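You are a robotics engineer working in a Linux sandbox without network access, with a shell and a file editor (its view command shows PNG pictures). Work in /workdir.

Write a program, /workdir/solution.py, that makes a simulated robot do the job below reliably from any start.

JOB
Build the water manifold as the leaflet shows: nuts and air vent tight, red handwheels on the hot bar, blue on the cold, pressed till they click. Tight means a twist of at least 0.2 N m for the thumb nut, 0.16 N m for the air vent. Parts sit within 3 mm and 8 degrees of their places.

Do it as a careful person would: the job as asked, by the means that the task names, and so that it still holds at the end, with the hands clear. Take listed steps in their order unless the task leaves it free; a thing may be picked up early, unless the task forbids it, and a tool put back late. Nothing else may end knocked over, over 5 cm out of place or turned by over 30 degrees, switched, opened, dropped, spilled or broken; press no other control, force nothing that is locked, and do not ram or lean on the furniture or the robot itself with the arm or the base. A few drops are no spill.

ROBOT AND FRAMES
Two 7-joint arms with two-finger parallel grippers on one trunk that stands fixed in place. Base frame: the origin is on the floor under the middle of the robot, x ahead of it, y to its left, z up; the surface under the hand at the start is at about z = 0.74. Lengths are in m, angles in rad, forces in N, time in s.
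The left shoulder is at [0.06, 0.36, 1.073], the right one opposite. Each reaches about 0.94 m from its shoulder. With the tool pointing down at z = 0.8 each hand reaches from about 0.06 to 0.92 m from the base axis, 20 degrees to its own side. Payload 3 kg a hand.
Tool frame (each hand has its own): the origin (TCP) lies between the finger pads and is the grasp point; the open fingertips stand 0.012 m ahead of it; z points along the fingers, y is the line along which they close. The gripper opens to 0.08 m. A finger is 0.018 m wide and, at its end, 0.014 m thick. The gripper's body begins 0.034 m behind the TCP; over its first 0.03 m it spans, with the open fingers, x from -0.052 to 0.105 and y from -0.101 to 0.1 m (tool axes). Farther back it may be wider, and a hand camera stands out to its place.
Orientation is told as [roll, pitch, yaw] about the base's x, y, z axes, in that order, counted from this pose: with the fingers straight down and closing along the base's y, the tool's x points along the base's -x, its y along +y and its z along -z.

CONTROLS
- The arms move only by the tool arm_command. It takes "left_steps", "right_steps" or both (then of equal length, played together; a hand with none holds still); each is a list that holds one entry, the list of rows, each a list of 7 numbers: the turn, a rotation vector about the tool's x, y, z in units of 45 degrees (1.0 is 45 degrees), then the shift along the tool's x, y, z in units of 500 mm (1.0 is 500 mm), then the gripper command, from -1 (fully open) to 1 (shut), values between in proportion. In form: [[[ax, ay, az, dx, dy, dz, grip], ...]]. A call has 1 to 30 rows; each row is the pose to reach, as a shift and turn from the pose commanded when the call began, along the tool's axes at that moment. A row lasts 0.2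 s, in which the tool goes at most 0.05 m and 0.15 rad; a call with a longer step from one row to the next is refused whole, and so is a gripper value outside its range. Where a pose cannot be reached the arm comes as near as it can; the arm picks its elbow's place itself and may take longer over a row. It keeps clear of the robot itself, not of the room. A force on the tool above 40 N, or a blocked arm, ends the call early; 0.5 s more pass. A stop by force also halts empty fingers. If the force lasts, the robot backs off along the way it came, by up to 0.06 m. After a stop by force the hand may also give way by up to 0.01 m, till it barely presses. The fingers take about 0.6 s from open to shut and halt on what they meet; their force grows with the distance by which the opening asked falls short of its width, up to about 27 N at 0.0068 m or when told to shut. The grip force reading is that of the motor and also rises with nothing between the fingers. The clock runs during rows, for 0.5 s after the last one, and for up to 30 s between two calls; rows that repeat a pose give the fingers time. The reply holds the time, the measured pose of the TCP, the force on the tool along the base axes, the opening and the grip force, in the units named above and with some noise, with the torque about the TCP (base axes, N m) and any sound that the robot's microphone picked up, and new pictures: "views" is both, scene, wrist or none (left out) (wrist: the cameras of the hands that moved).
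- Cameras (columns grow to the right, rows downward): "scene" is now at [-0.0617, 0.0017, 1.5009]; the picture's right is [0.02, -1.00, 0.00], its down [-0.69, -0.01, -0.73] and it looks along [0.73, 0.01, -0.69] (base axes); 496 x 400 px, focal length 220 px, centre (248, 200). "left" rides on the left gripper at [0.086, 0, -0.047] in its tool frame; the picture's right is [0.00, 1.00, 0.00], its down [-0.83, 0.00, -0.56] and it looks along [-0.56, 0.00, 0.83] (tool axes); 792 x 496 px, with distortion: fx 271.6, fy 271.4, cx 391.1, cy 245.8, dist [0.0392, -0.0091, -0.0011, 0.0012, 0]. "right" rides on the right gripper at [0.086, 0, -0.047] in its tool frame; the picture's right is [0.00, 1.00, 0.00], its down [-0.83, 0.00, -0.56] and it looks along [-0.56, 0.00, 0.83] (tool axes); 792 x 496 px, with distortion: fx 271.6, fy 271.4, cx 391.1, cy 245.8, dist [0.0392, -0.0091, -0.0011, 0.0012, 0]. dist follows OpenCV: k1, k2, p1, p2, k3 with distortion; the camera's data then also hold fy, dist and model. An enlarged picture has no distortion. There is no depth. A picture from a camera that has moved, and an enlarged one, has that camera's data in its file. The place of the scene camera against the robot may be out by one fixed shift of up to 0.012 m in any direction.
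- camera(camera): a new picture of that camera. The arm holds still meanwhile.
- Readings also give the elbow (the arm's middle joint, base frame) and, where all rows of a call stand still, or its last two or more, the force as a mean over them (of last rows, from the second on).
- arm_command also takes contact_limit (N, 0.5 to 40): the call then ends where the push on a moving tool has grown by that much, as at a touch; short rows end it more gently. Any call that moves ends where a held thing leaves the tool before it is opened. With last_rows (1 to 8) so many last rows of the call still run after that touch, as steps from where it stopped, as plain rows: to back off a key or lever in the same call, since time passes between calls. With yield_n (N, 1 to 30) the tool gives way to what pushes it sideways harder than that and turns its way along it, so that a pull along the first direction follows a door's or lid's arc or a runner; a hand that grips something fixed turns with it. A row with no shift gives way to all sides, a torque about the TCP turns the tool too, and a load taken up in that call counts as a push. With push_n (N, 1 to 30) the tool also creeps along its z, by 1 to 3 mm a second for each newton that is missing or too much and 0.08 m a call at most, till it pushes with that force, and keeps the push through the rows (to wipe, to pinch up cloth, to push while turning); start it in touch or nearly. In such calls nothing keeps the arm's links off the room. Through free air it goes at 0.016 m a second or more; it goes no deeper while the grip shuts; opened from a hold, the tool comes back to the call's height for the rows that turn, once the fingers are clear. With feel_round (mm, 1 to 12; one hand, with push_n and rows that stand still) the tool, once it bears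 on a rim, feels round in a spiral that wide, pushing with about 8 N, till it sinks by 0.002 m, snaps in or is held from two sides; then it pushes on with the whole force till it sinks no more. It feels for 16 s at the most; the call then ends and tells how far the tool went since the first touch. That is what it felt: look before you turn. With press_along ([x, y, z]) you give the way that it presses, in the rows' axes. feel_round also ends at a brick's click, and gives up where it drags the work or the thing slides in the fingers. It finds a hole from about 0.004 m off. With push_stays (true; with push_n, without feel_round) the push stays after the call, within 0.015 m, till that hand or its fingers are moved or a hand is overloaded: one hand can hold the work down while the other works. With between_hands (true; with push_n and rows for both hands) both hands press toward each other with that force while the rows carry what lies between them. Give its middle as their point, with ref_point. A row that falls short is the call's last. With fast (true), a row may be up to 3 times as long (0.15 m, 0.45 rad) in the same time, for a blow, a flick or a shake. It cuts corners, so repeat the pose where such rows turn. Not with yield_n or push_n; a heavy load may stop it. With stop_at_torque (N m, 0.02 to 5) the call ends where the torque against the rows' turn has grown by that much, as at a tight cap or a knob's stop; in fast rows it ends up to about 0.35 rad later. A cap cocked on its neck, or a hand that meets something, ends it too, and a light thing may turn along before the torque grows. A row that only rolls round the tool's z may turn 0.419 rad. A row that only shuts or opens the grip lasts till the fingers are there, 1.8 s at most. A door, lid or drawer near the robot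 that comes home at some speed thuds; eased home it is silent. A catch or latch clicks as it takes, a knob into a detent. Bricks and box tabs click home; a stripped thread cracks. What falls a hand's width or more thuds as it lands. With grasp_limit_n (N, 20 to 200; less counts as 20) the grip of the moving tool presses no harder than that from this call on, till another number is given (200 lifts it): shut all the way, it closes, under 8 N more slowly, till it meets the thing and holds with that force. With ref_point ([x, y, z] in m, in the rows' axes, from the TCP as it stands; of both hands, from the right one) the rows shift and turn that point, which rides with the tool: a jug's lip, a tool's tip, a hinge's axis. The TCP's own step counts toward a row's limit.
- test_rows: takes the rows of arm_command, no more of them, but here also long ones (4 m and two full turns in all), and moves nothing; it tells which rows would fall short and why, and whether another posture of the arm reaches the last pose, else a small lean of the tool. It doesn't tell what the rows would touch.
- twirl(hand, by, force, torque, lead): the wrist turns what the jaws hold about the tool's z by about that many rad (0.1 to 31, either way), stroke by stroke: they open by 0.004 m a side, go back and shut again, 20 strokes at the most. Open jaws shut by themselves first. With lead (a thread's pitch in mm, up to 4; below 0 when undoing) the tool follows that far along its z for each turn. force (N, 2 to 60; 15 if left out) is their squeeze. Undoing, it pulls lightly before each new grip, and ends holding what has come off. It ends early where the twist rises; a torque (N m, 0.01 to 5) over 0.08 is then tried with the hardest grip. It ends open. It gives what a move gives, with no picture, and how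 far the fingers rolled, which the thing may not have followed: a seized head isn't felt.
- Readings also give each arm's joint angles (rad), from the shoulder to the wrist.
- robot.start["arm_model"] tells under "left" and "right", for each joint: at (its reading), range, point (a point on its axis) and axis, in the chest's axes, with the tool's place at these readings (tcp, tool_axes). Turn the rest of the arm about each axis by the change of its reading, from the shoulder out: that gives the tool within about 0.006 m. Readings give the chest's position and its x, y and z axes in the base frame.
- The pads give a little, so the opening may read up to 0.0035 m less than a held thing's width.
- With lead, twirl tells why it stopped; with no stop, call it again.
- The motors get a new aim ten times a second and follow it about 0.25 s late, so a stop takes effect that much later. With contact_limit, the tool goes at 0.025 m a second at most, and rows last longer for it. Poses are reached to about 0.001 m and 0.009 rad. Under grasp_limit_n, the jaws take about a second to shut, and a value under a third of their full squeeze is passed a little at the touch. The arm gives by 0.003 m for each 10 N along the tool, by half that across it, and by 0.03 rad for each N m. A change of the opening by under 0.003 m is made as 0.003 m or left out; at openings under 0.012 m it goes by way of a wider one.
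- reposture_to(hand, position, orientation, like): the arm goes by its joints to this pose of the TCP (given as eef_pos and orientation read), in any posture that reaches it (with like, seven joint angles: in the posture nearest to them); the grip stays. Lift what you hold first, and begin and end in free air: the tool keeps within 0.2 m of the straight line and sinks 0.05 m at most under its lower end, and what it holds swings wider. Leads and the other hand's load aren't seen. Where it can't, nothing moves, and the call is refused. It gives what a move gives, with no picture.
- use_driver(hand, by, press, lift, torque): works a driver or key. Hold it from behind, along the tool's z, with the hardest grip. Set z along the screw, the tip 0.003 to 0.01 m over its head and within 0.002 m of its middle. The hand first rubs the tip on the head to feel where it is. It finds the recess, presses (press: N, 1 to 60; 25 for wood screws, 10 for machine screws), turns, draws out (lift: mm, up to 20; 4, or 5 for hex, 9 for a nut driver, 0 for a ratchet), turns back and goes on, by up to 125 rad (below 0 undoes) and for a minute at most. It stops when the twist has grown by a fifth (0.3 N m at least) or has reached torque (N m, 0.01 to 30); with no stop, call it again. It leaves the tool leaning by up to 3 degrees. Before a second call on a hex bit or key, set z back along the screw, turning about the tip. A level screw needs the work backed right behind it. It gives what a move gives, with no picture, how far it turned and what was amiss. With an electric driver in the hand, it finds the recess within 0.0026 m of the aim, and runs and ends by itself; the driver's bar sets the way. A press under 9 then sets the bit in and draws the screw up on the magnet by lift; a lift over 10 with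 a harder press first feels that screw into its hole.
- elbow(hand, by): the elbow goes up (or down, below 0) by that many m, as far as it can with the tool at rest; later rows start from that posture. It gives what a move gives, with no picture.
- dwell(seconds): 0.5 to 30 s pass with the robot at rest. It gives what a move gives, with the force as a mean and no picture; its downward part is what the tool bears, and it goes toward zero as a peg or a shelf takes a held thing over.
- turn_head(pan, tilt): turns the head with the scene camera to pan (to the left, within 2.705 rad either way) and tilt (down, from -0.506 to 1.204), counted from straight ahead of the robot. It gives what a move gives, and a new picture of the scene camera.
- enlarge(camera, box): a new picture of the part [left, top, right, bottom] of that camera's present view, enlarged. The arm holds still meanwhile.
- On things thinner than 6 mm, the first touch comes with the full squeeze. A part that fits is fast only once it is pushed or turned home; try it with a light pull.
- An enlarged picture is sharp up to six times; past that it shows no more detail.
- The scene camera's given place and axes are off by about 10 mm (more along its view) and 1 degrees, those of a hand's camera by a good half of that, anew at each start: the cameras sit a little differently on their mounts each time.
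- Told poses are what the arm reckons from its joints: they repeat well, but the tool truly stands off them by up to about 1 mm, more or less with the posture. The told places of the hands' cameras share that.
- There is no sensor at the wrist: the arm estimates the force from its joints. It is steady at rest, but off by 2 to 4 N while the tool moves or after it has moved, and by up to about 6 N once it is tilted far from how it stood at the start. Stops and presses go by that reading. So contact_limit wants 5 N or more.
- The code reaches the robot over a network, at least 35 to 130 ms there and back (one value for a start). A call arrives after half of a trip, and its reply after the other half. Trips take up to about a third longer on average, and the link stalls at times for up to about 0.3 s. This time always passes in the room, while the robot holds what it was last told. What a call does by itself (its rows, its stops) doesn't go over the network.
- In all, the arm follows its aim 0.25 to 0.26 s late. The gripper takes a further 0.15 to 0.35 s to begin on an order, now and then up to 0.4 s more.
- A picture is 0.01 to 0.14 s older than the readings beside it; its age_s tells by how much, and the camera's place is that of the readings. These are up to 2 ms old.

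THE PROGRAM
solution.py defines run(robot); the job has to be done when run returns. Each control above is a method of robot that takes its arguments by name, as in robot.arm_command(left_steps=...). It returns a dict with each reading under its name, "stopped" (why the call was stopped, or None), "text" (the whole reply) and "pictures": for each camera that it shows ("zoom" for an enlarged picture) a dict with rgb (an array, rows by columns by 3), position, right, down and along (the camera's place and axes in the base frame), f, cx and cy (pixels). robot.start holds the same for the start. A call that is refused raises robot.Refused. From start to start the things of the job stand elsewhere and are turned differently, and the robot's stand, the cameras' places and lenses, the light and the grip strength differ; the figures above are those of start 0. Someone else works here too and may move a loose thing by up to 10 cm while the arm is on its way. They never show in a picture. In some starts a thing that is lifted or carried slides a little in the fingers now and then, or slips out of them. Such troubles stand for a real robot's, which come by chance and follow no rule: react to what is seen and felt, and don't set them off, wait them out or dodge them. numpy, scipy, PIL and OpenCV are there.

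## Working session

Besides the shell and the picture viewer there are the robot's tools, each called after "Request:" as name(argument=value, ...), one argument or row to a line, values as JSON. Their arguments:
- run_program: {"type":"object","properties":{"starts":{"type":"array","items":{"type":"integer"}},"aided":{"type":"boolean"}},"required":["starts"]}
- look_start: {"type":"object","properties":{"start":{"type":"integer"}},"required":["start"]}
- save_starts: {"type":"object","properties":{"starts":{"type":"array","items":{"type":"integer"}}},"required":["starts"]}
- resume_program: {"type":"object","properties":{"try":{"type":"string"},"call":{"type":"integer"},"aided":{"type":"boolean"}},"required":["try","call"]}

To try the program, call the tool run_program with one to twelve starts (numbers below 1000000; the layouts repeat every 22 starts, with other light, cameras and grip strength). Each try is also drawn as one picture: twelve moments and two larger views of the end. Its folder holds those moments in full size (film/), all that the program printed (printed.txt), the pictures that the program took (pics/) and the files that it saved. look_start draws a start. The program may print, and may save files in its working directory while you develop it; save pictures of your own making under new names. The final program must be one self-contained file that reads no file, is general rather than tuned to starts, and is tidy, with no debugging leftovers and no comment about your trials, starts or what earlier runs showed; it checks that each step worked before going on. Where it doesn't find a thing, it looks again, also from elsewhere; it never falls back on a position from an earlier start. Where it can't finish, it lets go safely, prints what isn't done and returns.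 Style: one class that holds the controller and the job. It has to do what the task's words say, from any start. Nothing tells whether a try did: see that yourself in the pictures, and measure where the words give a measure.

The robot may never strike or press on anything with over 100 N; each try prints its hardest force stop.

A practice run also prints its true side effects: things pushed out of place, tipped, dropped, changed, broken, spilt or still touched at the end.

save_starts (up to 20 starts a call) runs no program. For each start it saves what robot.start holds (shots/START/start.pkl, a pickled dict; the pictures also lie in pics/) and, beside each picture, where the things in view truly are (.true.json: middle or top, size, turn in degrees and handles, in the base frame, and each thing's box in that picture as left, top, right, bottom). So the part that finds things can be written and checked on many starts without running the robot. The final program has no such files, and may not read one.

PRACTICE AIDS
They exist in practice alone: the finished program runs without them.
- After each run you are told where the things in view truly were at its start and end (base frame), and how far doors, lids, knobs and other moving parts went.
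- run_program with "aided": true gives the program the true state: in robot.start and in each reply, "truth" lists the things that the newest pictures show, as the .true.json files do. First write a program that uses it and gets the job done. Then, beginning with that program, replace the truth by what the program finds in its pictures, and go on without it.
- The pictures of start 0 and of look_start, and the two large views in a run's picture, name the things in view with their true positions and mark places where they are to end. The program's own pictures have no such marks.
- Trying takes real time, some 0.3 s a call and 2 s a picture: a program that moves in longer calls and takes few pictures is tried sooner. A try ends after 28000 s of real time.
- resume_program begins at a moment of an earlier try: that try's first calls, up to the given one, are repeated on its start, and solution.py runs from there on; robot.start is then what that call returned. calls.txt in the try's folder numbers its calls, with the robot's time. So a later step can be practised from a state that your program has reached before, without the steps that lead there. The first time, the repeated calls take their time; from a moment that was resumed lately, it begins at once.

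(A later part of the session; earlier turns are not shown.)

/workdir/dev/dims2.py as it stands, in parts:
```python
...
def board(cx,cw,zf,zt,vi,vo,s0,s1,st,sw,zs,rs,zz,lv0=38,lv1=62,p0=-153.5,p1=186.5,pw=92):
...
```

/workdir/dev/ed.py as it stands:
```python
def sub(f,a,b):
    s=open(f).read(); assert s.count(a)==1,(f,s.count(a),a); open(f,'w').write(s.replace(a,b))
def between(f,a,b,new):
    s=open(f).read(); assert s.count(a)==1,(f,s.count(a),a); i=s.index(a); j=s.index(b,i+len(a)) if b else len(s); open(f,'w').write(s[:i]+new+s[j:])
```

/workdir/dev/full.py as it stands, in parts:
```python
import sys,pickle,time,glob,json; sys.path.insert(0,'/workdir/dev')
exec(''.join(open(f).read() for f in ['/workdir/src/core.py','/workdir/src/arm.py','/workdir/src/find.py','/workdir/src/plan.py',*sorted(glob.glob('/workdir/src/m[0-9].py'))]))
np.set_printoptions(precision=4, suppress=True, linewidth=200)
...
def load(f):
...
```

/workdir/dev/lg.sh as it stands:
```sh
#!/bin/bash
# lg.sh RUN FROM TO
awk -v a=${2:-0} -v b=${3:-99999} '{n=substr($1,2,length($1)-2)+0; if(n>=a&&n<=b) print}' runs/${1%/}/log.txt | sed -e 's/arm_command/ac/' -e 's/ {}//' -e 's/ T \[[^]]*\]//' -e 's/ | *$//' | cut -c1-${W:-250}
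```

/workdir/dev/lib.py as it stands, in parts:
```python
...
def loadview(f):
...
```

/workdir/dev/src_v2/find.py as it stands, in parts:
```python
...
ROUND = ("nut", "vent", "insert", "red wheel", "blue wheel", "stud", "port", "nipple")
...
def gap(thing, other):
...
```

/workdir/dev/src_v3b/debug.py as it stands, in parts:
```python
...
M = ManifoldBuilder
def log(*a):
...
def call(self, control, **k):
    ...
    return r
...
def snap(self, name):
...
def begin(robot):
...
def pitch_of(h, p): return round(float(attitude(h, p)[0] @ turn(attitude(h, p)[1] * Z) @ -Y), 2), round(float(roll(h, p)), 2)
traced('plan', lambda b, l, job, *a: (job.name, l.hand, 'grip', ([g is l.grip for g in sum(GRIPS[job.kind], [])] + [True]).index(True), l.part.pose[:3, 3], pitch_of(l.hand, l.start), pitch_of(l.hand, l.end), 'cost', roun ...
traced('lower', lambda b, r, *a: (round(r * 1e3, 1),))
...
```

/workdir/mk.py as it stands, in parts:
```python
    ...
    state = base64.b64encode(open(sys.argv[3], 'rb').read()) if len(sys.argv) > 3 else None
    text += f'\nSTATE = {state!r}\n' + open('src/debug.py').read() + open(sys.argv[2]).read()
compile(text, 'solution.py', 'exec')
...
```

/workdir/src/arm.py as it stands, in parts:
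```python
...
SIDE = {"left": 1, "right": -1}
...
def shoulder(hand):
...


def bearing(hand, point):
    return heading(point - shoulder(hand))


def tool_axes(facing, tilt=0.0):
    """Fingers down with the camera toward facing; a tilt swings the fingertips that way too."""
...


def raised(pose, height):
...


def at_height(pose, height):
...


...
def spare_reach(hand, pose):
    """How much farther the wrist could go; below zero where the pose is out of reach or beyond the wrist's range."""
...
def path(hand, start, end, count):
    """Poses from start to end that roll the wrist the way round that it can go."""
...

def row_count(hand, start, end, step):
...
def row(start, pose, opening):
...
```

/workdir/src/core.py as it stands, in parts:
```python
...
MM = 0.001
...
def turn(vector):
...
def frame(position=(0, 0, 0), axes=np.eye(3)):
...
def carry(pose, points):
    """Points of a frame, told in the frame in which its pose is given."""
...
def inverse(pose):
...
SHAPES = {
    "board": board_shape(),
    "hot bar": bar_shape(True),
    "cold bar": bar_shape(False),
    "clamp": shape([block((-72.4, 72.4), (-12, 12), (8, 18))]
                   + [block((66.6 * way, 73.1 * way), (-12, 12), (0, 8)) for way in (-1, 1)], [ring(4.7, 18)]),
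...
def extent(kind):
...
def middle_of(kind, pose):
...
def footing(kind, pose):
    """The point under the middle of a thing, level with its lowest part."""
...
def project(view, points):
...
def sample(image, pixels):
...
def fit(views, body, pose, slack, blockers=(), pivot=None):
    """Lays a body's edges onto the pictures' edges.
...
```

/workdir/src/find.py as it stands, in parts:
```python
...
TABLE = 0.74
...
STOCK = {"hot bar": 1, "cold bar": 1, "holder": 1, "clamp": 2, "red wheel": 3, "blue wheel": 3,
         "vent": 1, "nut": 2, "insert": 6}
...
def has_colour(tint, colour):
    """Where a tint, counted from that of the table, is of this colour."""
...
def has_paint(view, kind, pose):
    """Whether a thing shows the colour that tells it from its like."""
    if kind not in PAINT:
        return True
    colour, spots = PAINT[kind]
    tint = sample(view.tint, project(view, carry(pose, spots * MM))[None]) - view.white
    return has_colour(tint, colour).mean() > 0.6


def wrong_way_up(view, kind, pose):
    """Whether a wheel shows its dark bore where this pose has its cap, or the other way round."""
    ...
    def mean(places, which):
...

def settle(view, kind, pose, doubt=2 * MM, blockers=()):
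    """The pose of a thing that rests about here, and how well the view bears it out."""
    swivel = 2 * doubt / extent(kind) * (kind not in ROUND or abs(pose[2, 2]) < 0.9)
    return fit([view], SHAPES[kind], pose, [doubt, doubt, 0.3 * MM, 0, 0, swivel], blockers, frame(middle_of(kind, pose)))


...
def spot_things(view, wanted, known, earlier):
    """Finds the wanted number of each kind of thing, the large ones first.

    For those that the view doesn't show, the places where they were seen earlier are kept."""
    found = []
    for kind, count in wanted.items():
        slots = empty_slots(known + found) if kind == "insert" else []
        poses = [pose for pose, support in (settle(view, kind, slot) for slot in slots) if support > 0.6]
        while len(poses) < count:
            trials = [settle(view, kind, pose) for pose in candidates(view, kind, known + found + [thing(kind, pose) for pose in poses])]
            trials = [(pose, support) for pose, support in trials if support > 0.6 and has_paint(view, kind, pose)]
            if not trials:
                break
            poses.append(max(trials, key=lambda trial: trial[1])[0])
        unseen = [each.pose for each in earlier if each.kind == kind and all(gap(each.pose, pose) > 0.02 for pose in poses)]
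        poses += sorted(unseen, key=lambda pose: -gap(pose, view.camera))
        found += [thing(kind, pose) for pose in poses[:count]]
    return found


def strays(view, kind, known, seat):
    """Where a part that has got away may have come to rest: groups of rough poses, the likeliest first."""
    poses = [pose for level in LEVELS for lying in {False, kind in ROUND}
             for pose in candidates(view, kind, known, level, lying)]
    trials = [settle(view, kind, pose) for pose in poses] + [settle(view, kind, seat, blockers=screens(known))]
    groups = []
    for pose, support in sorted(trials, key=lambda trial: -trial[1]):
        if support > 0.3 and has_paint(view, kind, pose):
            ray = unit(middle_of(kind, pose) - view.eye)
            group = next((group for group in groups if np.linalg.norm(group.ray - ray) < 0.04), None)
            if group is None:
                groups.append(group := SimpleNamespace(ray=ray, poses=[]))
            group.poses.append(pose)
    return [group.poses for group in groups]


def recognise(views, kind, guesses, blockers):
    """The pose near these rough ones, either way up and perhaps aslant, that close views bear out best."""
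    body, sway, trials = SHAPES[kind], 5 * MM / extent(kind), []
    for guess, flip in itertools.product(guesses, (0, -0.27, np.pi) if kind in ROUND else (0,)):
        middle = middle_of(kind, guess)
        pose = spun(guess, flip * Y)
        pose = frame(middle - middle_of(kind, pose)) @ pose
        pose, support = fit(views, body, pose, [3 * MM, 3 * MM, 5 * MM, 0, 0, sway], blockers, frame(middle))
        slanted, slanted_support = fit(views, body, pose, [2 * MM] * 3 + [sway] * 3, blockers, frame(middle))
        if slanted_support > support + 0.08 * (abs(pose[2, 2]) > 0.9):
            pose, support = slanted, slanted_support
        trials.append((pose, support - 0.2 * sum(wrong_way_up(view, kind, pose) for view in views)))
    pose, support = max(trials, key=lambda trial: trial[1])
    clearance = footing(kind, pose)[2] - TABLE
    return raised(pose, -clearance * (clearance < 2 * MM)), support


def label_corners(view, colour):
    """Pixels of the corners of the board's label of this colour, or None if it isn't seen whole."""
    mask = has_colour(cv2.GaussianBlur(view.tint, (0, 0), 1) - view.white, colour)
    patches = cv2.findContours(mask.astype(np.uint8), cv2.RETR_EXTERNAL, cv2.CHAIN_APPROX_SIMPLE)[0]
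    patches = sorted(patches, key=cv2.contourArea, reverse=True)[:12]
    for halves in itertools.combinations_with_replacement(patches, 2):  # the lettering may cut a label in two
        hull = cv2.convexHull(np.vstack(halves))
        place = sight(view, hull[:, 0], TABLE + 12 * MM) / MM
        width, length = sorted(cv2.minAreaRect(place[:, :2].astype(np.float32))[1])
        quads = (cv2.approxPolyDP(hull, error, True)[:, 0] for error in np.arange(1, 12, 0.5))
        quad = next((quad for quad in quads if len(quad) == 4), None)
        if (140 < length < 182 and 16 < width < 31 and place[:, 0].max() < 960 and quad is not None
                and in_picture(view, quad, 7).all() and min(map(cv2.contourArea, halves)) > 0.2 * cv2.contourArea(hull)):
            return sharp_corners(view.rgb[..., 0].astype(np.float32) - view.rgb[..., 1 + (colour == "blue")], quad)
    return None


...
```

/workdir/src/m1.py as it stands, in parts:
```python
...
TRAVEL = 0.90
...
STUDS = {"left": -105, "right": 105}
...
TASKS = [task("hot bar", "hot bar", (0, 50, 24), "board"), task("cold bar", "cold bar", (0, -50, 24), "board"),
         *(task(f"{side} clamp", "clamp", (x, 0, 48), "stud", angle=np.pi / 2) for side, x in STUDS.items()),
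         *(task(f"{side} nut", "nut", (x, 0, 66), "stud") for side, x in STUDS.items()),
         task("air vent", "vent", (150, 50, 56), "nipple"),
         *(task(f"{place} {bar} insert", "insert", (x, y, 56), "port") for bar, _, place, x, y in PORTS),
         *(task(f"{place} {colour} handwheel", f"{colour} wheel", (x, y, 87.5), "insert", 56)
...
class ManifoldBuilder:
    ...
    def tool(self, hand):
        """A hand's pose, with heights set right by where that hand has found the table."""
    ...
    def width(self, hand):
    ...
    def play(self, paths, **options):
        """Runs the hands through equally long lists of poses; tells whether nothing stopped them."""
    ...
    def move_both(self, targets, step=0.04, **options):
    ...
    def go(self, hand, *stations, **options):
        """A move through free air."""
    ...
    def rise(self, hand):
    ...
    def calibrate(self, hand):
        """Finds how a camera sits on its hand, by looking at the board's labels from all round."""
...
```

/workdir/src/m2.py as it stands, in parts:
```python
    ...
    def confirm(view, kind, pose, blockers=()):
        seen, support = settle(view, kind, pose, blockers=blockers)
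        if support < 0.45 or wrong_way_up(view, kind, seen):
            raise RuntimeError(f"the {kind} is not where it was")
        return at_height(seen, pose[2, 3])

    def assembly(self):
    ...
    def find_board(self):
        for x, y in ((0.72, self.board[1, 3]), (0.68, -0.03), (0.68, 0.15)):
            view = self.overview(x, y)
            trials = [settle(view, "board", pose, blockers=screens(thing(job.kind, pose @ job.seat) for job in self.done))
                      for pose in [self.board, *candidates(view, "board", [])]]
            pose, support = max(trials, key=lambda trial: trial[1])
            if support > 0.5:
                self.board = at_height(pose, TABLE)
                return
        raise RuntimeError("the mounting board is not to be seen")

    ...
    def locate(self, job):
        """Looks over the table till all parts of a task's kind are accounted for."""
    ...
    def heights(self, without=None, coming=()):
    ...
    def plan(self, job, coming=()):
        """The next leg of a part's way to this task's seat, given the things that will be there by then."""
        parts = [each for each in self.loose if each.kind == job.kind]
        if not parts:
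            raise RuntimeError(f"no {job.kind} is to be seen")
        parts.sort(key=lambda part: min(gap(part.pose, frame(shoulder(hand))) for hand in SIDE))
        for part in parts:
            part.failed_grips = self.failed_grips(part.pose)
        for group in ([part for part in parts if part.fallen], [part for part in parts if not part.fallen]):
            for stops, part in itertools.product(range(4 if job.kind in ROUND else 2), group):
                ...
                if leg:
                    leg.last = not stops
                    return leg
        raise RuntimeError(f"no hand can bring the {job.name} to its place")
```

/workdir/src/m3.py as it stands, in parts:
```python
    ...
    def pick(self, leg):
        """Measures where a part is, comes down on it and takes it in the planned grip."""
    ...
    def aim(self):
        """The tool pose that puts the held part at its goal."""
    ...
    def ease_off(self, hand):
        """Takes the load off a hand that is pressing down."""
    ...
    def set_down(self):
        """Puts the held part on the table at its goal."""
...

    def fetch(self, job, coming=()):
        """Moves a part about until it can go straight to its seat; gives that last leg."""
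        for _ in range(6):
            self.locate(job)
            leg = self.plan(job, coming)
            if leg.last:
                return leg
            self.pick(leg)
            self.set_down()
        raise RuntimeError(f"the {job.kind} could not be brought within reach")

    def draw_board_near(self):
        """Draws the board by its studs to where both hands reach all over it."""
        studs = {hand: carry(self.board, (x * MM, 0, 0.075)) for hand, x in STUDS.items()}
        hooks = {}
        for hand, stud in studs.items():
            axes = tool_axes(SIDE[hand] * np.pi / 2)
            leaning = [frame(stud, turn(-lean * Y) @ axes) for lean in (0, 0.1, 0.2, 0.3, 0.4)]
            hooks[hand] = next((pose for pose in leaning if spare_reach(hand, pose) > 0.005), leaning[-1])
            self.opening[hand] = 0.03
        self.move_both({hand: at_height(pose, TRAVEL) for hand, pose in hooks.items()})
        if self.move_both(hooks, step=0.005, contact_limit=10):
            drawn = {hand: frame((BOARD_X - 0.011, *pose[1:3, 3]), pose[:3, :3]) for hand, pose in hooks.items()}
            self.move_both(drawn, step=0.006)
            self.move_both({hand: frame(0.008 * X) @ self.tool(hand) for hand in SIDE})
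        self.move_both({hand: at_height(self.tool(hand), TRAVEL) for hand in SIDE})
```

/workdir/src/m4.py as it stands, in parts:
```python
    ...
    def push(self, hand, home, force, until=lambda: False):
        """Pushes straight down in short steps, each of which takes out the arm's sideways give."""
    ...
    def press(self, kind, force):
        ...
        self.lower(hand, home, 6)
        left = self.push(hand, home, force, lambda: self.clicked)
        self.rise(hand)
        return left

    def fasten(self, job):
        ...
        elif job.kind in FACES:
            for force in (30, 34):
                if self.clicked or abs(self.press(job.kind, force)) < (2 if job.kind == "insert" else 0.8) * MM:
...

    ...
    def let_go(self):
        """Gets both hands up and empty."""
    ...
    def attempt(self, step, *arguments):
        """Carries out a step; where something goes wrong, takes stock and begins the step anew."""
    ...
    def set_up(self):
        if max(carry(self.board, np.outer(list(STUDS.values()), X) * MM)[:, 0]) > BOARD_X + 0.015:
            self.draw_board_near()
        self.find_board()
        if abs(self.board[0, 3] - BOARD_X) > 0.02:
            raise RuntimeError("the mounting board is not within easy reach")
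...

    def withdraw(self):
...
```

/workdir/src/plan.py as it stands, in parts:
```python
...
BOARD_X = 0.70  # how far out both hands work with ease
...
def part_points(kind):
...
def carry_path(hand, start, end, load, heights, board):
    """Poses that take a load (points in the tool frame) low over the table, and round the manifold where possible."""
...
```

View /workdir/v/a.png

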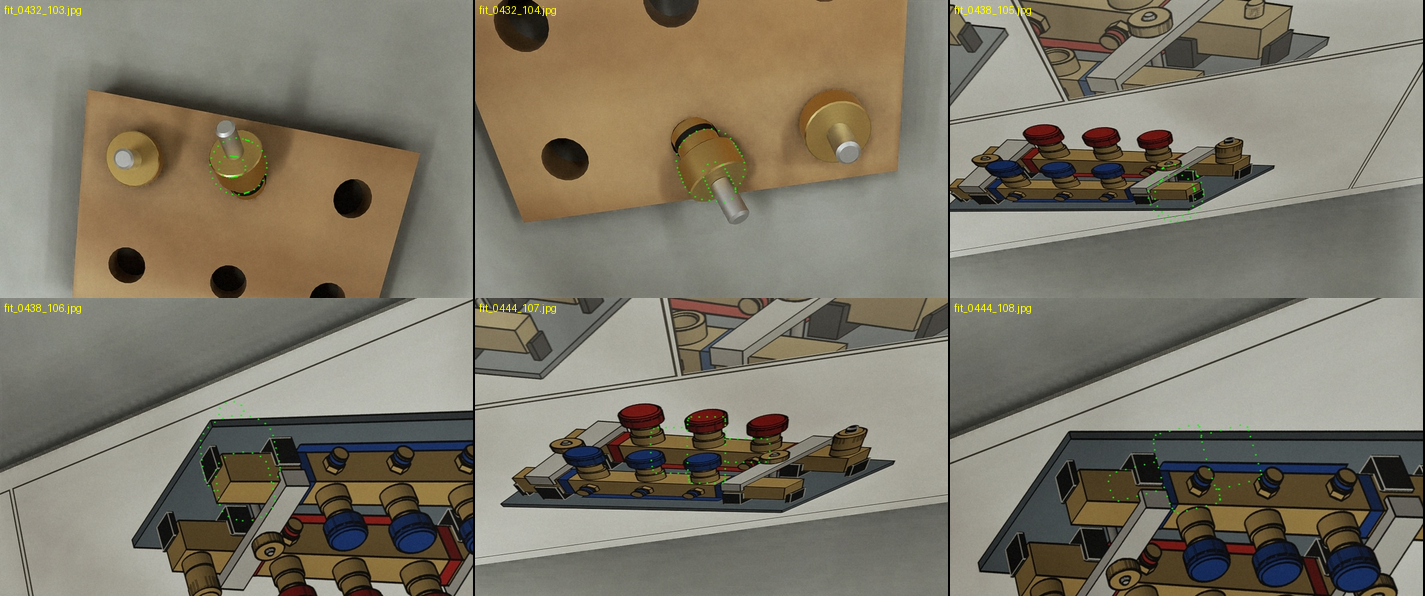

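```bash
cd /workdir && python3 - <<'E'
exec(open('dev/ed.py').read())
f='src/find.py'
between(f,'def recognise','def label_corners','''def recognise(views, kind, guesses, blockers):
    """The pose near these rough ones, either way up and perhaps aslant, that close views bear out best."""
    sway = 5 * MM / extent(kind)
    level, aslant = [3 * MM, 3 * MM, 5 * MM, 0, 0, sway], [2 * MM] * 3 + [sway] * 3

    def trial(axes, near, slack):
        middle = middle_of(kind, near)
        pose = frame(middle - middle_of(kind, frame(axes=axes)), axes)
        pose, support = fit(views, SHAPES[kind], pose, slack, blockers, frame(middle))
        support -= 0.2 * sum(wrong_way_up(view, kind, pose) for view in views)
        return pose, support - 0.08 * (slack is aslant and abs(pose[2, 2]) > 0.98)

    flips = (0, -0.27, np.pi) if kind in ROUND else (0,)
    trials = ranked(trial(guess[:3, :3] @ turn(flip * Y), guess, level) for guess in guesses for flip in flips)
    trials = ranked(trials + [trial(pose[:3, :3], pose, aslant) for pose, _ in trials[:6]])
    for tilts in ((0.4, 0.8), (1.2, 2.0, 2.5)):
        if kind in ROUND and trials[0][1] < 0.6:
            leaning = [turn(step * np.pi / 5 * Z) @ turn(tilt * Y) for tilt in tilts for step in range(10)]
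            trials = ranked(trials + [trial(axes, trials[0][0], aslant) for axes in leaning])
            trials = ranked(trials + [trial(pose[:3, :3], pose, aslant) for pose, _ in trials[:2]])
    pose, support = trials[0]
    clearance = footing(kind, pose)[2] - TABLE
    return raised(pose, -clearance * (clearance < 2 * MM)), support


''')
sub(f,'''def settle(view''','''def ranked(trials):
    """Pairs of a pose and its support, the best first."""
    return sorted(trials, key=lambda trial: -trial[1])


def settle(view''')
sub(f,'poses.append(max(trials, key=lambda trial: trial[1])[0])','poses.append(ranked(trials)[0][0])')
sub(f,'''sorted(trials, key=lambda trial: -trial[1]):
        if support > 0.3 and has_paint(view, kind, pose):''','''ranked(trials):
        if support > 0.3 and has_paint(view, kind, pose) and stretch(pose) < 0.9:''')
sub('src/arm.py','def bearing(','''def stretch(pose):
    """How far a pose lies from the nearer shoulder, seen from above."""
    return min(gap(pose, frame(shoulder(hand))) for hand in SIDE)


def bearing(''')
f='src/m2.py'
sub(f,'parts.sort(key=lambda part: min(gap(part.pose, frame(shoulder(hand))) for hand in SIDE))','parts.sort(key=lambda part: stretch(part.pose))')
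sub(f,'pose, support = max(trials, key=lambda trial: trial[1])\n','pose, support = ranked(trials)[0]\n')
E
cat > dev/t_rec.py <<'E'
exec(open('/workdir/dev/lib.py').read())
import glob,re
lo=float(sys.argv[1])
for run in sys.argv[2:]:
    run,*only=run.split(':')
    L=open(run+'/log.txt').read().splitlines()
    logs={int(re.match(r'\[(\d+)',l)[1]):l.strip() for l in L if 'recognised' in l}
    for g in sorted(glob.glob(run+'/guess*.pkl')):
        n=g[-8:-4]; kind,guesses=pickle.load(open(g,'rb')); old=float(logs[int(n)].split()[-1])
        if (only and str(int(n)) not in only) or (not only and old<lo): continue
        vs=[loadview(f'{run}/view_close{n}_{i}.pkl') for i in (0,1)]
        t=time.time(); p,s=recognise(vs,kind,guesses,[])
        print(run[-3:],n,kind,middle_of(kind,p).round(3),p[:3,2].round(2),round(s,2),'| was',logs[int(n)].split(']')[2][1:],old,round(time.time()-t,1),flush=True)
E
OMP_NUM_THREADS=1 timeout 550 python3 -u dev/t_rec.py 0.5 runs/025_start103:432:456:470:438:476:483:512 runs/025_start10[12458] runs/025_start109 runs/024_start15:594:455 runs/024_start1:587
```

```text
103 0432 insert [0.861 0.458 0.767] [0.55 0.32 0.77] 0.75 | was [-0.01  0.19  0.98 0.4 2.7
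103 0438 insert [0.929 0.181 0.764] [-0.28  0.25  0.93] 0.45 | was [ 0. -0. -1. 0.41 4.4
103 0456 insert [0.862 0.458 0.766] [0.55 0.32 0.77] 0.75 | was [0.8  0.4  0.44 0.27 2.8
103 0470 insert [0.861 0.458 0.767] [0.54 0.32 0.77] 0.77 | was [-0.08 -0.08  0.99 0.26 2.8
103 0476 insert [0.646 0.064 0.827] [-0.36 -0.52  0.77] 0.29 | was [-0.01  0.27  0.96 0.23 4.0
103 0483 insert [0.728 0.203 0.807] [0.14 0.35 0.93] 0.32 | was [ 0.11 -0.93  0.36 0.26 4.0
103 0512 insert [0.714 0.113 0.816] [-0.12  0.96 -0.27] 0.25 | was [-0.15  0.99  0.08 0.26 4.5
101 0138 clamp [0.66  0.519 0.749] [0. 0. 1.] 0.84 | was [0. 0. 1. 0.84 1.0
101 0646 blue wheel [ 0.646 -0.18   0.748] [0. 0. 1.] 0.93 | was [0. 0. 1. 0.93 1.6
102 0466 insert [0.619 0.269 0.751] [ 0.04 -1.    0.  ] 0.64 | was [ 0.04 -1.   -0.02 0.64 1.3
102 0500 insert [0.664 0.318 0.751] [ 1.   -0.01 -0.02] 0.6 | was [ 1.   -0.01 -0.05 0.56 5.2
102 0535 insert [0.695 0.327 0.751] [-0.74 -0.67  0.02] 0.61 | was [-0.74 -0.67 -0.02 0.59 1.8
102 0566 insert [0.712 0.328 0.761] [0. 0. 1.] 0.86 | was [-0.01 -0.01  1.   0.87 1.4
104 0144 clamp [0.694 0.357 0.749] [0. 0. 1.] 0.8 | was [0. 0. 1. 0.8 0.8
104 0213 nut [ 0.566 -0.067  0.747] [-0.03  0.01  1.  ] 0.6 | was [-0.05 -0.04  1.   0.69 2.2
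104 0239 nut [ 0.565 -0.059  0.747] [0. 0. 1.] 0.78 | was [0.01 0.02 1.   0.79 1.9
104 0329 vent [ 0.79  -0.164  0.754] [ 0.02 -1.    0.  ] 0.83 | was [ 0.02 -1.    0.   0.83 1.8
104 0350 vent [ 0.792 -0.171  0.754] [-0.01 -1.    0.  ] 0.76 | was [-0.01 -1.    0.   0.76 2.2
104 0371 vent [ 0.679 -0.169  0.764] [-0.01  0.01 -1.  ] 0.75 | was [-0.01  0.01 -1.   0.84 1.5
104 0382 vent [ 0.679 -0.169  0.764] [-0.02  0.   -1.  ] 0.77 | was [-0.02  0.   -1.   0.83 1.2
104 0393 vent [ 0.679 -0.169  0.764] [0. 0. 1.] 0.83 | was [-0.01  0.   -1.   0.88 1.3
104 0404 vent [ 0.679 -0.169  0.764] [0. 0. 1.] 0.87 | was [0. 0. 1. 0.87 1.2
104 0707 red wheel [ 0.916 -0.375  0.748] [0. 0. 1.] 0.85 | was [-0.    0.03  1.   0.85 1.8
105 0205 nut [ 0.617 -0.196  0.747] [0. 0. 1.] 0.92 | was [0. 0. 1. 0.92 2.0
105 0591 red wheel [ 0.932 -0.314  0.748] [0. 0. 1.] 0.87 | was [0. 0. 1. 0.87 1.8
105 0611 red wheel [ 0.729 -0.311  0.748] [0. 0. 1.] 0.86 | was [0.02 0.   1.   0.88 1.9
108 0074 cold bar [ 0.704 -0.163  0.763] [0. 0. 1.] 0.72 | was [0. 0. 1. 0.72 0.3
108 0266 vent [ 0.682 -0.352  0.754] [ 0.17  0.99 -0.  ] 0.73 | was [ 0.17  0.99 -0.   0.74 1.6
108 0286 vent [ 0.631 -0.345  0.754] [0.2  0.98 0.  ] 0.8 | was [0.2  0.98 0.   0.8 2.2
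108 0306 vent [ 0.66  -0.343  0.764] [0. 0. 1.] 0.91 | was [0. 0. 1. 0.91 1.7
108 0358 insert [0.817 0.236 0.761] [0. 0. 1.] 0.71 | was [0. 0. 1. 0.71 1.6
108 0598 red wheel [ 0.784 -0.305  0.748] [0. 0. 1.] 0.88 | was [ 0.01 -0.    1.   0.88 1.6
109 0141 clamp [0.636 0.38  0.749] [0. 0. 1.] 0.89 | was [0. 0. 1. 0.89 0.7
109 0198 nut [ 0.753 -0.395  0.747] [0. 0. 1.] 0.69 | was [0.04 0.08 1.   0.75 1.3
109 0219 nut [ 0.615 -0.201  0.747] [ 0.   -0.01  1.  ] 0.68 | was [-0.01 -0.01  1.   0.73 2.1
109 0453 insert [0.822 0.356 0.761] [0. 0. 1.] 0.9 | was [0. 0. 1. 0.91 2.0
t15 0455 insert [0.804 0.457 0.773] [-0.1   0.02  0.99] 0.44 | was [ 0.09 -0.01  1.   0.38 4.8
t15 0594 insert [0.648 0.488 0.751] [-0.99 -0.11  0.01] 0.68 | was [-0.91 -0.1   0.41 0.41 2.7
rt1 0587 insert [0.697 0.499 0.756] [-0.83 -0.01 -0.56] 0.42 | was [0. 0. 1. 0.28 5.0
```

```bash
cd /workdir && python3 - <<'E'
exec(open('dev/ed.py').read())
f='src/find.py'
sub(f,'''        support -= 0.2 * sum(wrong_way_up(view, kind, pose) for view in views)
''','''        support -= 0.2 * sum(wrong_way_up(view, kind, pose) for view in views)
        support -= 0.3 * (footing(kind, pose)[2] < TABLE - 3.5 * MM)
''')
sub(f,'(1.2, 2.0, 2.5)','(1.25, 1.57, 2.2)')
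E
OMP_NUM_THREADS=1 timeout 250 python3 -u dev/t_rec.py 0.5 runs/025_start104:371:382:393 runs/024_start1:587
for s in 102 109; do n=$(grep -m1 "passed its limit" runs/025_start$s/log.txt | cut -d']' -f1 | tr -d '['); grep "=====" runs/025_start$s/log.txt | awk -v n=$n '{k=substr($1,2,length($1)-2)+0; if(k<=n) l=$0} END{print l}'; W=190 dev/lg.sh 025_start$s $((n-10)) $((n+3)); done
```

```text
104 0371 vent [ 0.679 -0.169  0.764] [0. 0. 1.] 0.72 | was [-0.01  0.01 -1.   0.84 2.0
104 0382 vent [ 0.679 -0.169  0.764] [ 0.01 -0.    1.  ] 0.73 | was [-0.02  0.   -1.   0.83 1.5
104 0393 vent [ 0.679 -0.169  0.764] [0. 0. 1.] 0.83 | was [-0.01  0.   -1.   0.88 1.6
rt1 0587 insert [0.697 0.499 0.753] [-0.93  0.01  0.36] 0.47 | was [0. 0. 1. 0.28 5.8
[390] ===== left cold insert
[411] ac left pos [0.6523 0.1269 0.8424] w 0.0118 g 0.0 F [0.1, -0.2, 3.8]
[412] ac left pos [0.6521 0.1269 0.8423] w 0.012 g 0.1 F [0.4, 0.0, 8.7]
[413] ac left pos [0.6527 0.1265 0.8416] w 0.012 g 0.0 F [-0.5, 0.8, 13.0]
[414] ac left pos [0.6528 0.1265 0.8394] w 0.012 g 0.7 F [0.6, -0.1, 13.6]
[415] ac left pos [0.6526 0.1262 0.8392] w 0.012 g 0.3 F [-0.6, 1.5, 18.9]
[416] ac left pos [0.6525 0.1262 0.8371] w 0.012 g 0.4 F [1.5, -0.8, 18.7]
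[417] ac left pos [0.6525 0.1265 0.8351] w 0.012 g 0.2 F [1.8, -0.9, 18.9]
[418] ac left pos [0.6522 0.1265 0.8341] w 0.012 g 0.3 F [3.8, -1.3, 20.2]
[419] ac left pos [0.6522 0.1265 0.8341] w 0.012 g 0.1 F [2.1, -0.3, 25.6]
[420] ac left pos [0.6523 0.1264 0.8341] w 0.012 g 0.3 F [-0.4, 0.8, 31.8]
[421] ac left pos [0.6518 0.1268 0.8342] w 0.012 g 0.0 F [0.7, -0.8, 0.2] | stops so far: 1, the hardest at 40 N stopped in row 3 (left hand): the force on the tool passed its limit at 40 N 
[421] TROUBLE the left hand was stopped on its way (stopped in row 3 (left hand): the force on the tool passed its limit at 40 N (the readings are from after the stop); the commanded pose is
[422] ac left pos [0.6518 0.1268 0.8342] w 0.018 g 0.1 F [0.8, -1.0, -0.3] | stops so far: 1, the hardest at 40 N
[423] ac left pos [0.6523 0.1263 0.9   ] w 0.018 g 0.0 F [0.4, -0.4, -0.9] | stops so far: 1, the hardest at 40 N
[424] ac left pos [0.56   0.5008 0.9999] w 0.018 g 0.1 F [1.1, 0.3, 0.1] | stops so far: 1, the hardest at 40 N
[484] ===== middle cold insert
[509] ac left pos [0.6531 0.067  0.841 ] w 0.0126 g 0.0 F [1.6, 0.5, 4.0]
[510] ac left pos [0.6534 0.0668 0.8407] w 0.0126 g 0.3 F [-0.8, 1.0, 10.8]
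[511] ac left pos [0.6534 0.067  0.8397] w 0.0126 g 0.3 F [0.3, 0.6, 10.6]
[512] ac left pos [0.6535 0.0671 0.8382] w 0.0126 g 0.2 F [-1.3, 2.0, 13.1]
[513] ac left pos [0.6535 0.0672 0.8352] w 0.0126 g 0.9 F [-1.5, 0.7, 13.4]
[514] ac left pos [0.6532 0.0672 0.8339] w 0.0126 g 0.4 F [1.1, 0.2, 15.4]
[515] ac left pos [0.6533 0.0672 0.8339] w 0.0126 g 0.4 F [-0.2, 1.1, 19.7]
[516] ac left pos [0.6533 0.067  0.8339] w 0.0126 g 0.6 F [-2.9, 3.0, 23.2]
[517] ac left pos [0.6535 0.0671 0.8339] w 0.0126 g 0.1 F [-5.6, 4.6, 28.5]
[518] ac left pos [0.6534 0.0671 0.8339] w 0.0126 g 0.2 F [-4.2, 2.6, 33.0]
[519] ac left pos [0.6529 0.0673 0.8341] w 0.0126 g 0.1 F [1.2, 1.1, -1.3] | stops so far: 1, the hardest at 40 N stopped in row 4 (left hand): the force on the tool passed its limit at 40 N
[519] TROUBLE the left hand was stopped on its way (stopped in row 4 (left hand): the force on the tool passed its limit at 40 N (the readings are from after the stop); the commanded pose is
[520] ac left pos [0.6536 0.0673 0.8341] w 0.0185 g 0.1 F [0.1, 0.5, -1.6] | stops so far: 1, the hardest at 40 N
[521] ac left pos [0.6534 0.0676 0.9   ] w 0.0185 g 0.1 F [0.6, -1.6, -1.0] | stops so far: 1, the hardest at 40 N
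[522] ac left pos [0.5598 0.4999 0.9995] w 0.0185 g 0.1 F [-1.3, 0.7, 0.8] | stops so far: 1, the hardest at 40 N
```

```bash
cd /workdir && W=190 dev/lg.sh 025_start108 57 68 | grep -v spotted; python3 - <<'E'
import re,glob,collections
import numpy as np
S=collections.defaultdict(list)
for f in sorted(glob.glob('runs/025_*/log.txt')):
    L=open(f).read().splitlines(); mx=0
    for i,l in enumerate(L):
        m=re.search(r'> press (.*?) (-?[\d.]+) (\w+)',l)
        if m:
            S[m[1]].append(float(m[2]))
            if m[1]=='insert':
                rows=[(float(re.search(r'pos \[(.*?)\]',x)[1].split()[2]),eval(re.search(r'F (\[.*?\])',x)[1])[2]) for x in L[i-14:i-1] if 'arm_command' in x]
                z0=rows[-1][0]; mx=max([mx]+[F for z,F in rows if z>z0+0.0008])
    print(f[5:17],mx,end='; ')
print()
for k,v in S.items(): print(k,len(v),np.round(np.quantile(v,[0,.1,.5,.9,1]),1))
E
grep -h "> enter" runs/025_*/log.txt | awk '{k=$(NF-1); v=$NF; if(!(k in a)||v<a[k])a[k]=v; if(!(k in b)||v>b[k])b[k]=v} END{for(k in a)print k,a[k],b[k]}'; grep -c "> jiggle" runs/025_*/log.txt | tr '\n' ' '
```

```text
[57] ac right pos [ 0.6194 -0.1701  1.0336] w 0.0799 g 0.1 F [-1.4, -2.1, 2.5]
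[58] > plan cold bar right grip 2 [ 0.7376 -0.155   0.74  ] (0.0, 0.31) (0.0, 0.29) cost 12.6 [ 0.7915 -0.1594  0.74  ]
[59] ac right pos [ 0.7607 -0.1642  0.9306] w 0.0799 g 0.1 F [-1.9, -1.7, 0.2]
[60]   fit cold bar [ 0.7378 -0.1549  0.7399] d [ 0.17  0.1  -0.05] turn [ 0.     0.    -0.003] sup 0.66
[61] ac right pos [ 0.7585 -0.1551  0.7968] w 0.0429 g 0.1 F [-1.4, 0.6, 1.6]
[62]   fit cold bar [ 0.7378 -0.1564  0.7395] d [ 0.02 -1.43 -0.48] turn [0.    0.    0.001] sup 0.49
[63] ac right {'contact_limit': 10} pos [ 0.7585 -0.1545  0.7755] w 0.0429 g 0.1 F [0.4, 0.7, 1.0] | stopped in row 7 (right hand): the force on the tool changed by as much as was asked; the
[63] TROUBLE the fingers met something on the way down to the cold bar
[64] ac right pos [ 0.7584 -0.1558  0.7756] w 0.0489 g 0.1 F [0.1, -0.3, 0.5]
[65] ac right pos [ 0.758  -0.1553  0.8995] w 0.0489 g 0.0 F [-0.1, -0.3, 1.1]
[66] ac right pos [0.6607 0.0719 1.0334] w 0.0799 g 0.0 F [2.1, -0.9, 2.2]
[67]   fit board [0.7042 0.0712 0.7398] d [ 0.16 -0.27 -0.17] turn [0.    0.    0.001] sup 0.87
[67]   fit board [0.7042 0.0713 0.7398] d [ 0.17 -0.75 -0.17] turn [0.    0.    0.003] sup 0.86
[67]   fit board [0.7043 0.0547 0.7398] d [ 0.26  0.66 -0.16] turn [0.    0.    0.004] sup 0.46
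[67]   fit board [0.7044 0.0365 0.7399] d [ 0.43  0.48 -0.13] turn [0.    0.    0.003] sup 0.36
[67] ===== hot bar
[68] ac right pos [ 0.6192 -0.1705  1.0337] w 0.0799 g 0.0 F [-2.9, -0.4, 1.1]
025_start100 20.2; 025_start101 20.7; 025_start102 18.5; 025_start103 20.7; 025_start104 20.6; 025_start105 20.5; 025_start106 20.5; 025_start107 20.8; 025_start108 19.3; 025_start109 19.2; 025_start110 20.6; 025_start111 19.2; 
nut 24 [-0.4 -0.2  0.2  0.4  0.7]
vent 12 [-0.1 -0.1  0.4  0.7  1. ]
insert 71 [-0.3  0.1  0.3  0.5  0.7]
red wheel 3 [0.  0.  0.2 0.4 0.4]
blue wheel 3 [-0.3 -0.3 -0.2 -0.1 -0.1]
insert 4.4 12.4
nut 7.0 7.9
handwheel -0.4 1.9
clamp -0.6 0.6
vent 5.2 5.9
bar -0.5 1.6
runs/025_start100/log.txt:0 runs/025_start101/log.txt:0 runs/025_start102/log.txt:1 runs/025_start103/log.txt:0 runs/025_start104/log.txt:3 runs/025_start105/log.txt:1 runs/025_start106/log.txt:2 runs/025_start107/log.txt:0 runs/025_start108/log.txt:1 runs/025_start109/log.txt:0 runs/025_start110/log.txt:3 runs/025_start111/log.txt:4 
```

```bash
cd /workdir && grep -H "> press .* wheel" runs/025_*/log.txt | cut -c10-; for s in 100 101 102 104 105 106 107 108 109 110 111; do echo -n "$s:$(grep -c snap runs/025_start$s/log.txt) "; done; echo; grep -ho "heard[^.]*" runs/025_*/log.txt | sed 's/[0-9.]//g' | cut -c1-60 | sort | uniq -c | sort -rn | head; grep -h "twirl" runs/025_*/log.txt | sed 's/.*|//; s/[0-9.-]*//g' | cut -c1-200 | sort | uniq -c | sort -rn | head -6
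```

```text
start106/log.txt:[540] > press red wheel -0.0 True
start106/log.txt:[620] > press blue wheel -0.1 True
start107/log.txt:[586] > press red wheel 0.2 True
start110/log.txt:[598] > press blue wheel -0.2 True
start111/log.txt:[580] > press red wheel 0.4 True
start111/log.txt:[673] > press blue wheel -0.3 True
100:6 101:6 102:6 104:6 105:6 106:6 107:6 108:6 109:6 110:6 111:6 
     54 heard: snap
     11 heard: snap stops so far: , the hardest at  N
      1 heard: snap stops so far: , the hardest at  N stopped in row
     63  fingers rolled:  strokes: 
     58  fingers rolled:  strokes:  stopped: the twist at the wrist rose to the torque asked for
```

```bash
cd /workdir && python3 - <<'E'
import re,glob
import numpy as np
for f in sorted(glob.glob('runs/02[345]_*/log.txt')):
    L=open(f).read().splitlines(); job=''
    for i,l in enumerate(L):
        if '=====' in l: job=l.split('===== ')[1]
        if 'held thing left' in l and 'arm_command' in l:
            p=np.array(re.search(r'pos \[(.*?)\]',l)[1].split(),float)
            nxt=next((x for x in L[i:] if 'recognised' in x and float(x.split()[-1])>0.55),'')
            q=re.search(r'\[(0.*?)\] \[(.*?)\]',nxt[7:])
            print(f[5:17],job,p.round(3),'->',(np.array(q[1].split(),float).round(3),round(float(q[2].split()[2]),1)) if q else None)
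E
```

```text
023_start5/l right nut [ 0.705 -0.123  0.803] -> None
023_start5/l middle hot insert [0.817 0.456 0.789] -> None
024_start6/l left clamp [0.639 0.383 0.78 ] -> (array([0.622, 0.422, 0.75 ]), 1.0)
025_start101 middle blue handwheel [ 0.604 -0.161  0.781] -> None
025_start102 middle cold insert [0.582 0.243 0.799] -> (array([0.619, 0.268, 0.751]), -0.0)
025_start103 middle cold insert [0.809 0.422 0.795] -> (array([0.941, 0.235, 0.794]), 1.0)
025_start104 left nut [ 0.601 -0.058  0.817] -> None
025_start104 left nut [ 0.573 -0.044  0.783] -> None
025_start104 air vent [ 0.773 -0.095  0.853] -> None
025_start104 air vent [ 0.792 -0.178  0.783] -> None
025_start104 middle red handwheel [ 0.911 -0.374  0.777] -> None
025_start105 left nut [ 0.615 -0.199  0.772] -> None
025_start108 air vent [ 0.692 -0.319  0.801] -> None
025_start108 left hot insert [0.814 0.191 0.796] -> (array([0.817, 0.236, 0.761]), 1.0)
025_start108 left red handwheel [ 0.794 -0.249  0.786] -> None
025_start109 left clamp [0.642 0.348 0.78 ] -> (array([0.636, 0.38 , 0.749]), 1.0)
025_start109 left cold insert [0.781 0.352 0.795] -> (array([0.822, 0.356, 0.761]), 1.0)
```

```bash
cd /workdir && python3 - <<'E'
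exec(open('dev/ed.py').read())
f='src/find.py'
sub(f,'''    """Whether a thing shows the colour that tells it from its like."""''','''    """Whether a thing shows the colour that tells it from its like, on one half at least."""''')
sub(f,'''    tint = sample(view.tint, project(view, carry(pose, spots * MM))[None]) - view.white
    return has_colour(tint, colour).mean() > 0.6''','''    tint = sample(view.tint, project(view, carry(pose, spots * MM)).reshape(2, -1, 2)) - view.white
    return has_colour(tint, colour).mean(1).max() > 0.7''')
f='src/m2.py'
sub(f,'if support < 0.45 or wrong_way_up(view, kind, seen):','if support < 0.45 or wrong_way_up(view, kind, seen) or not has_paint(view, kind, seen):')
sub(f,'''                    return leg
        raise RuntimeError(f"no hand can bring the {job.name} to its place")''','''                    return leg
        return None''')
f='src/m3.py'
between(f,'    def fetch(',None,'''    def fetch(self, job, coming=()):
        """Moves a part about until it can go straight to its seat; gives that last leg."""
        for _ in range(7):
            self.locate(job)
            leg = self.plan(job, coming)
            if leg is None:
                self.make_room(job)
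            elif leg.last:
                return leg
            else:
                self.pick(leg)
                self.set_down()
        raise RuntimeError(f"the {job.kind} could not be brought within reach")

    def make_room(self, job):
        """Draws the board away from a part that has fallen close behind it."""
        places = [carry(inverse(self.board), middle_of(each.kind, each.pose)) for each in self.loose if each.fallen]
        if not any(place[1] > 0.09 for place in places) or self.board[0, 3] < BOARD_X - 0.03:
            raise RuntimeError(f"no hand can bring the {job.name} to its place")
        self.draw_board(BOARD_X - 0.05)

    def draw_board(self, x):
        """Draws the board this near, by its studs or by the nuts on them."""
        hooks, drawn = {}, {}
        for hand, along in STUDS.items():
            radius = 0.0135 if any(job.name == f"{hand} nut" for job in self.done) else 0.004
            stud = carry(self.board, (along * MM, 0, 0.078))
            leaning = [frame(stud, turn(-lean * Y) @ tool_axes(SIDE[hand] * np.pi / 2)) for lean in np.arange(5) / 10]
            hooks[hand] = next((pose for pose in leaning if spare_reach(hand, pose) > 0.005), leaning[-1])
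            drawn[hand] = frame((x - 0.011, *stud[1:]), hooks[hand][:3, :3])
            self.opening[hand] = 2 * (radius + 0.011)
        self.move_both({hand: at_height(pose, TRAVEL) for hand, pose in hooks.items()})
        if self.move_both(hooks, step=0.005, contact_limit=10):
            self.move_both(drawn, step=0.006)
            self.move_both({hand: frame(0.008 * X) @ self.tool(hand) for hand in SIDE})
        self.move_both({hand: at_height(self.tool(hand), TRAVEL) for hand in SIDE})
        self.loose = [each for each in self.loose if not each.fallen]
        self.find_board()

''')
f='src/m4.py'
sub(f,'''            self.draw_board_near()
        self.find_board()
''','''            self.draw_board(BOARD_X)
        else:
            self.find_board()
''')
sub(f,'''        left = self.push(hand, home, force, lambda: self.clicked)
        self.rise(hand)''','''        left = self.push(hand, home, force, lambda: self.clicked)
        self.ease_off(hand)
        self.rise(hand)''')
sub(f,'for force in (30, 34):','for force in (27, 33):')
sub('src/debug.py',"lambda b, l, job, *a: (job.name, l.hand,","lambda b, l, job, *a: (job.name, 'NONE') if not l else (job.name, l.hand,")
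E
cat > dev/d_inject.py <<'E'
RNG = [None]; FAKE = []
PROB = {'hot bar': 0.7, 'cold bar': 0.7, 'clamp': 0.3, 'nut': 0.3, 'vent': 0.4}
_haul = M.haul
def haul(self, height):
    leg, rng = self.held, RNG[0]; kind = leg.part.kind; hand = leg.hand
    if not leg.last or DROPPED[0] or rng.random() > PROB.get(kind, 0.45):
        return _haul(self, height)
    DROPPED[0] = True
    self.go(hand, raised(self.tool(hand), 0.018), step=0.006, rest=0)
    here = self.tool(hand); target = raised(self.aim(), height)
    poses = [here]
    for p in carry_path(hand, here, target, carry(leg.hold, part_points(kind)), self.heights(), self.board) + [target]:
        poses += path(hand, poses[-1], p, row_count(hand, poses[-1], p, 0.04))
    poses = poses[1:] + poses[-1:] * 4
    k = int(rng.integers(len(poses) // 3, len(poses) - 4)); first = max(k - 12, 0)
    if first: self.play({hand: poses[:first]})
    here = poses[first - 1] if first else here
    self.call('arm_command', **{hand + '_steps': [[row(here, q, 0.0 if first + i < k - 2 else self.width(hand) + 0.008) for i, q in enumerate(poses[first:k + 3])]]})
    log('DROP', kind, k, len(poses), 'at', (carry(inverse(self.board), poses[k][:3, 3]) * 1e3).round())
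    self.opening[hand] = self.width(hand); self.rise(hand)
    raise RuntimeError('injected drop')
M.haul = haul
DROPPED = [False]
_hunt = M.hunt
def hunt(self, view, job):
    word = {'hot bar': 'hot', 'cold bar': 'cold'}.get(job.kind, job.kind.split()[0])
    log('TRUTH', [((carry(inverse(self.board), t['centre']) * 1e3).round().tolist(), t['yaw'], t['tilt']) for t in self.state.get('truth', []) if word in t['name'] and all(np.linalg.norm(middle_of(e.kind, e.pose) - t['centre']) > 0.008 for e in self.assembly() + self.loose)])
    return _hunt(self, view, job)
M.hunt = hunt
ATTEMPTS = 4
def print(*a): log('PRINT', *a)
def run(robot):
    b = begin(robot); RNG[0] = np.random.default_rng(int(robot.start['left_eef_pos'][0] * 1e5))
    try:
        for hand in SIDE: b.calibrate(hand)
        b.attempt(b.set_up)
        for job in TASKS:
            DROPPED[0] = False
            if job.host == 'insert' and any(np.allclose(f.seat[:2, 3], job.seat[:2, 3]) for f in FAKE): continue
            try:
                b.attempt(b.install, job)
                if DROPPED[0]: log('RECOVERED', job.name)
            except RuntimeError:
                log('LOST', job.name); FAKE.append(job)
                if job.kind in ('hot bar', 'cold bar', 'clamp'): break
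                b.let_go(); STOCK[job.kind] -= 1; b.entered = b.last_place = None; b.misses = []
                b.loose = [t for t in b.loose if not t.fallen]
        b.withdraw()
    except Exception:
        snap(b, 'crash'); log('CRASH', traceback.format_exc()[-700:].replace('\n', ' / '))
E
python3 mk.py dev dev/d_inject.py
```

```text
(no output)
```

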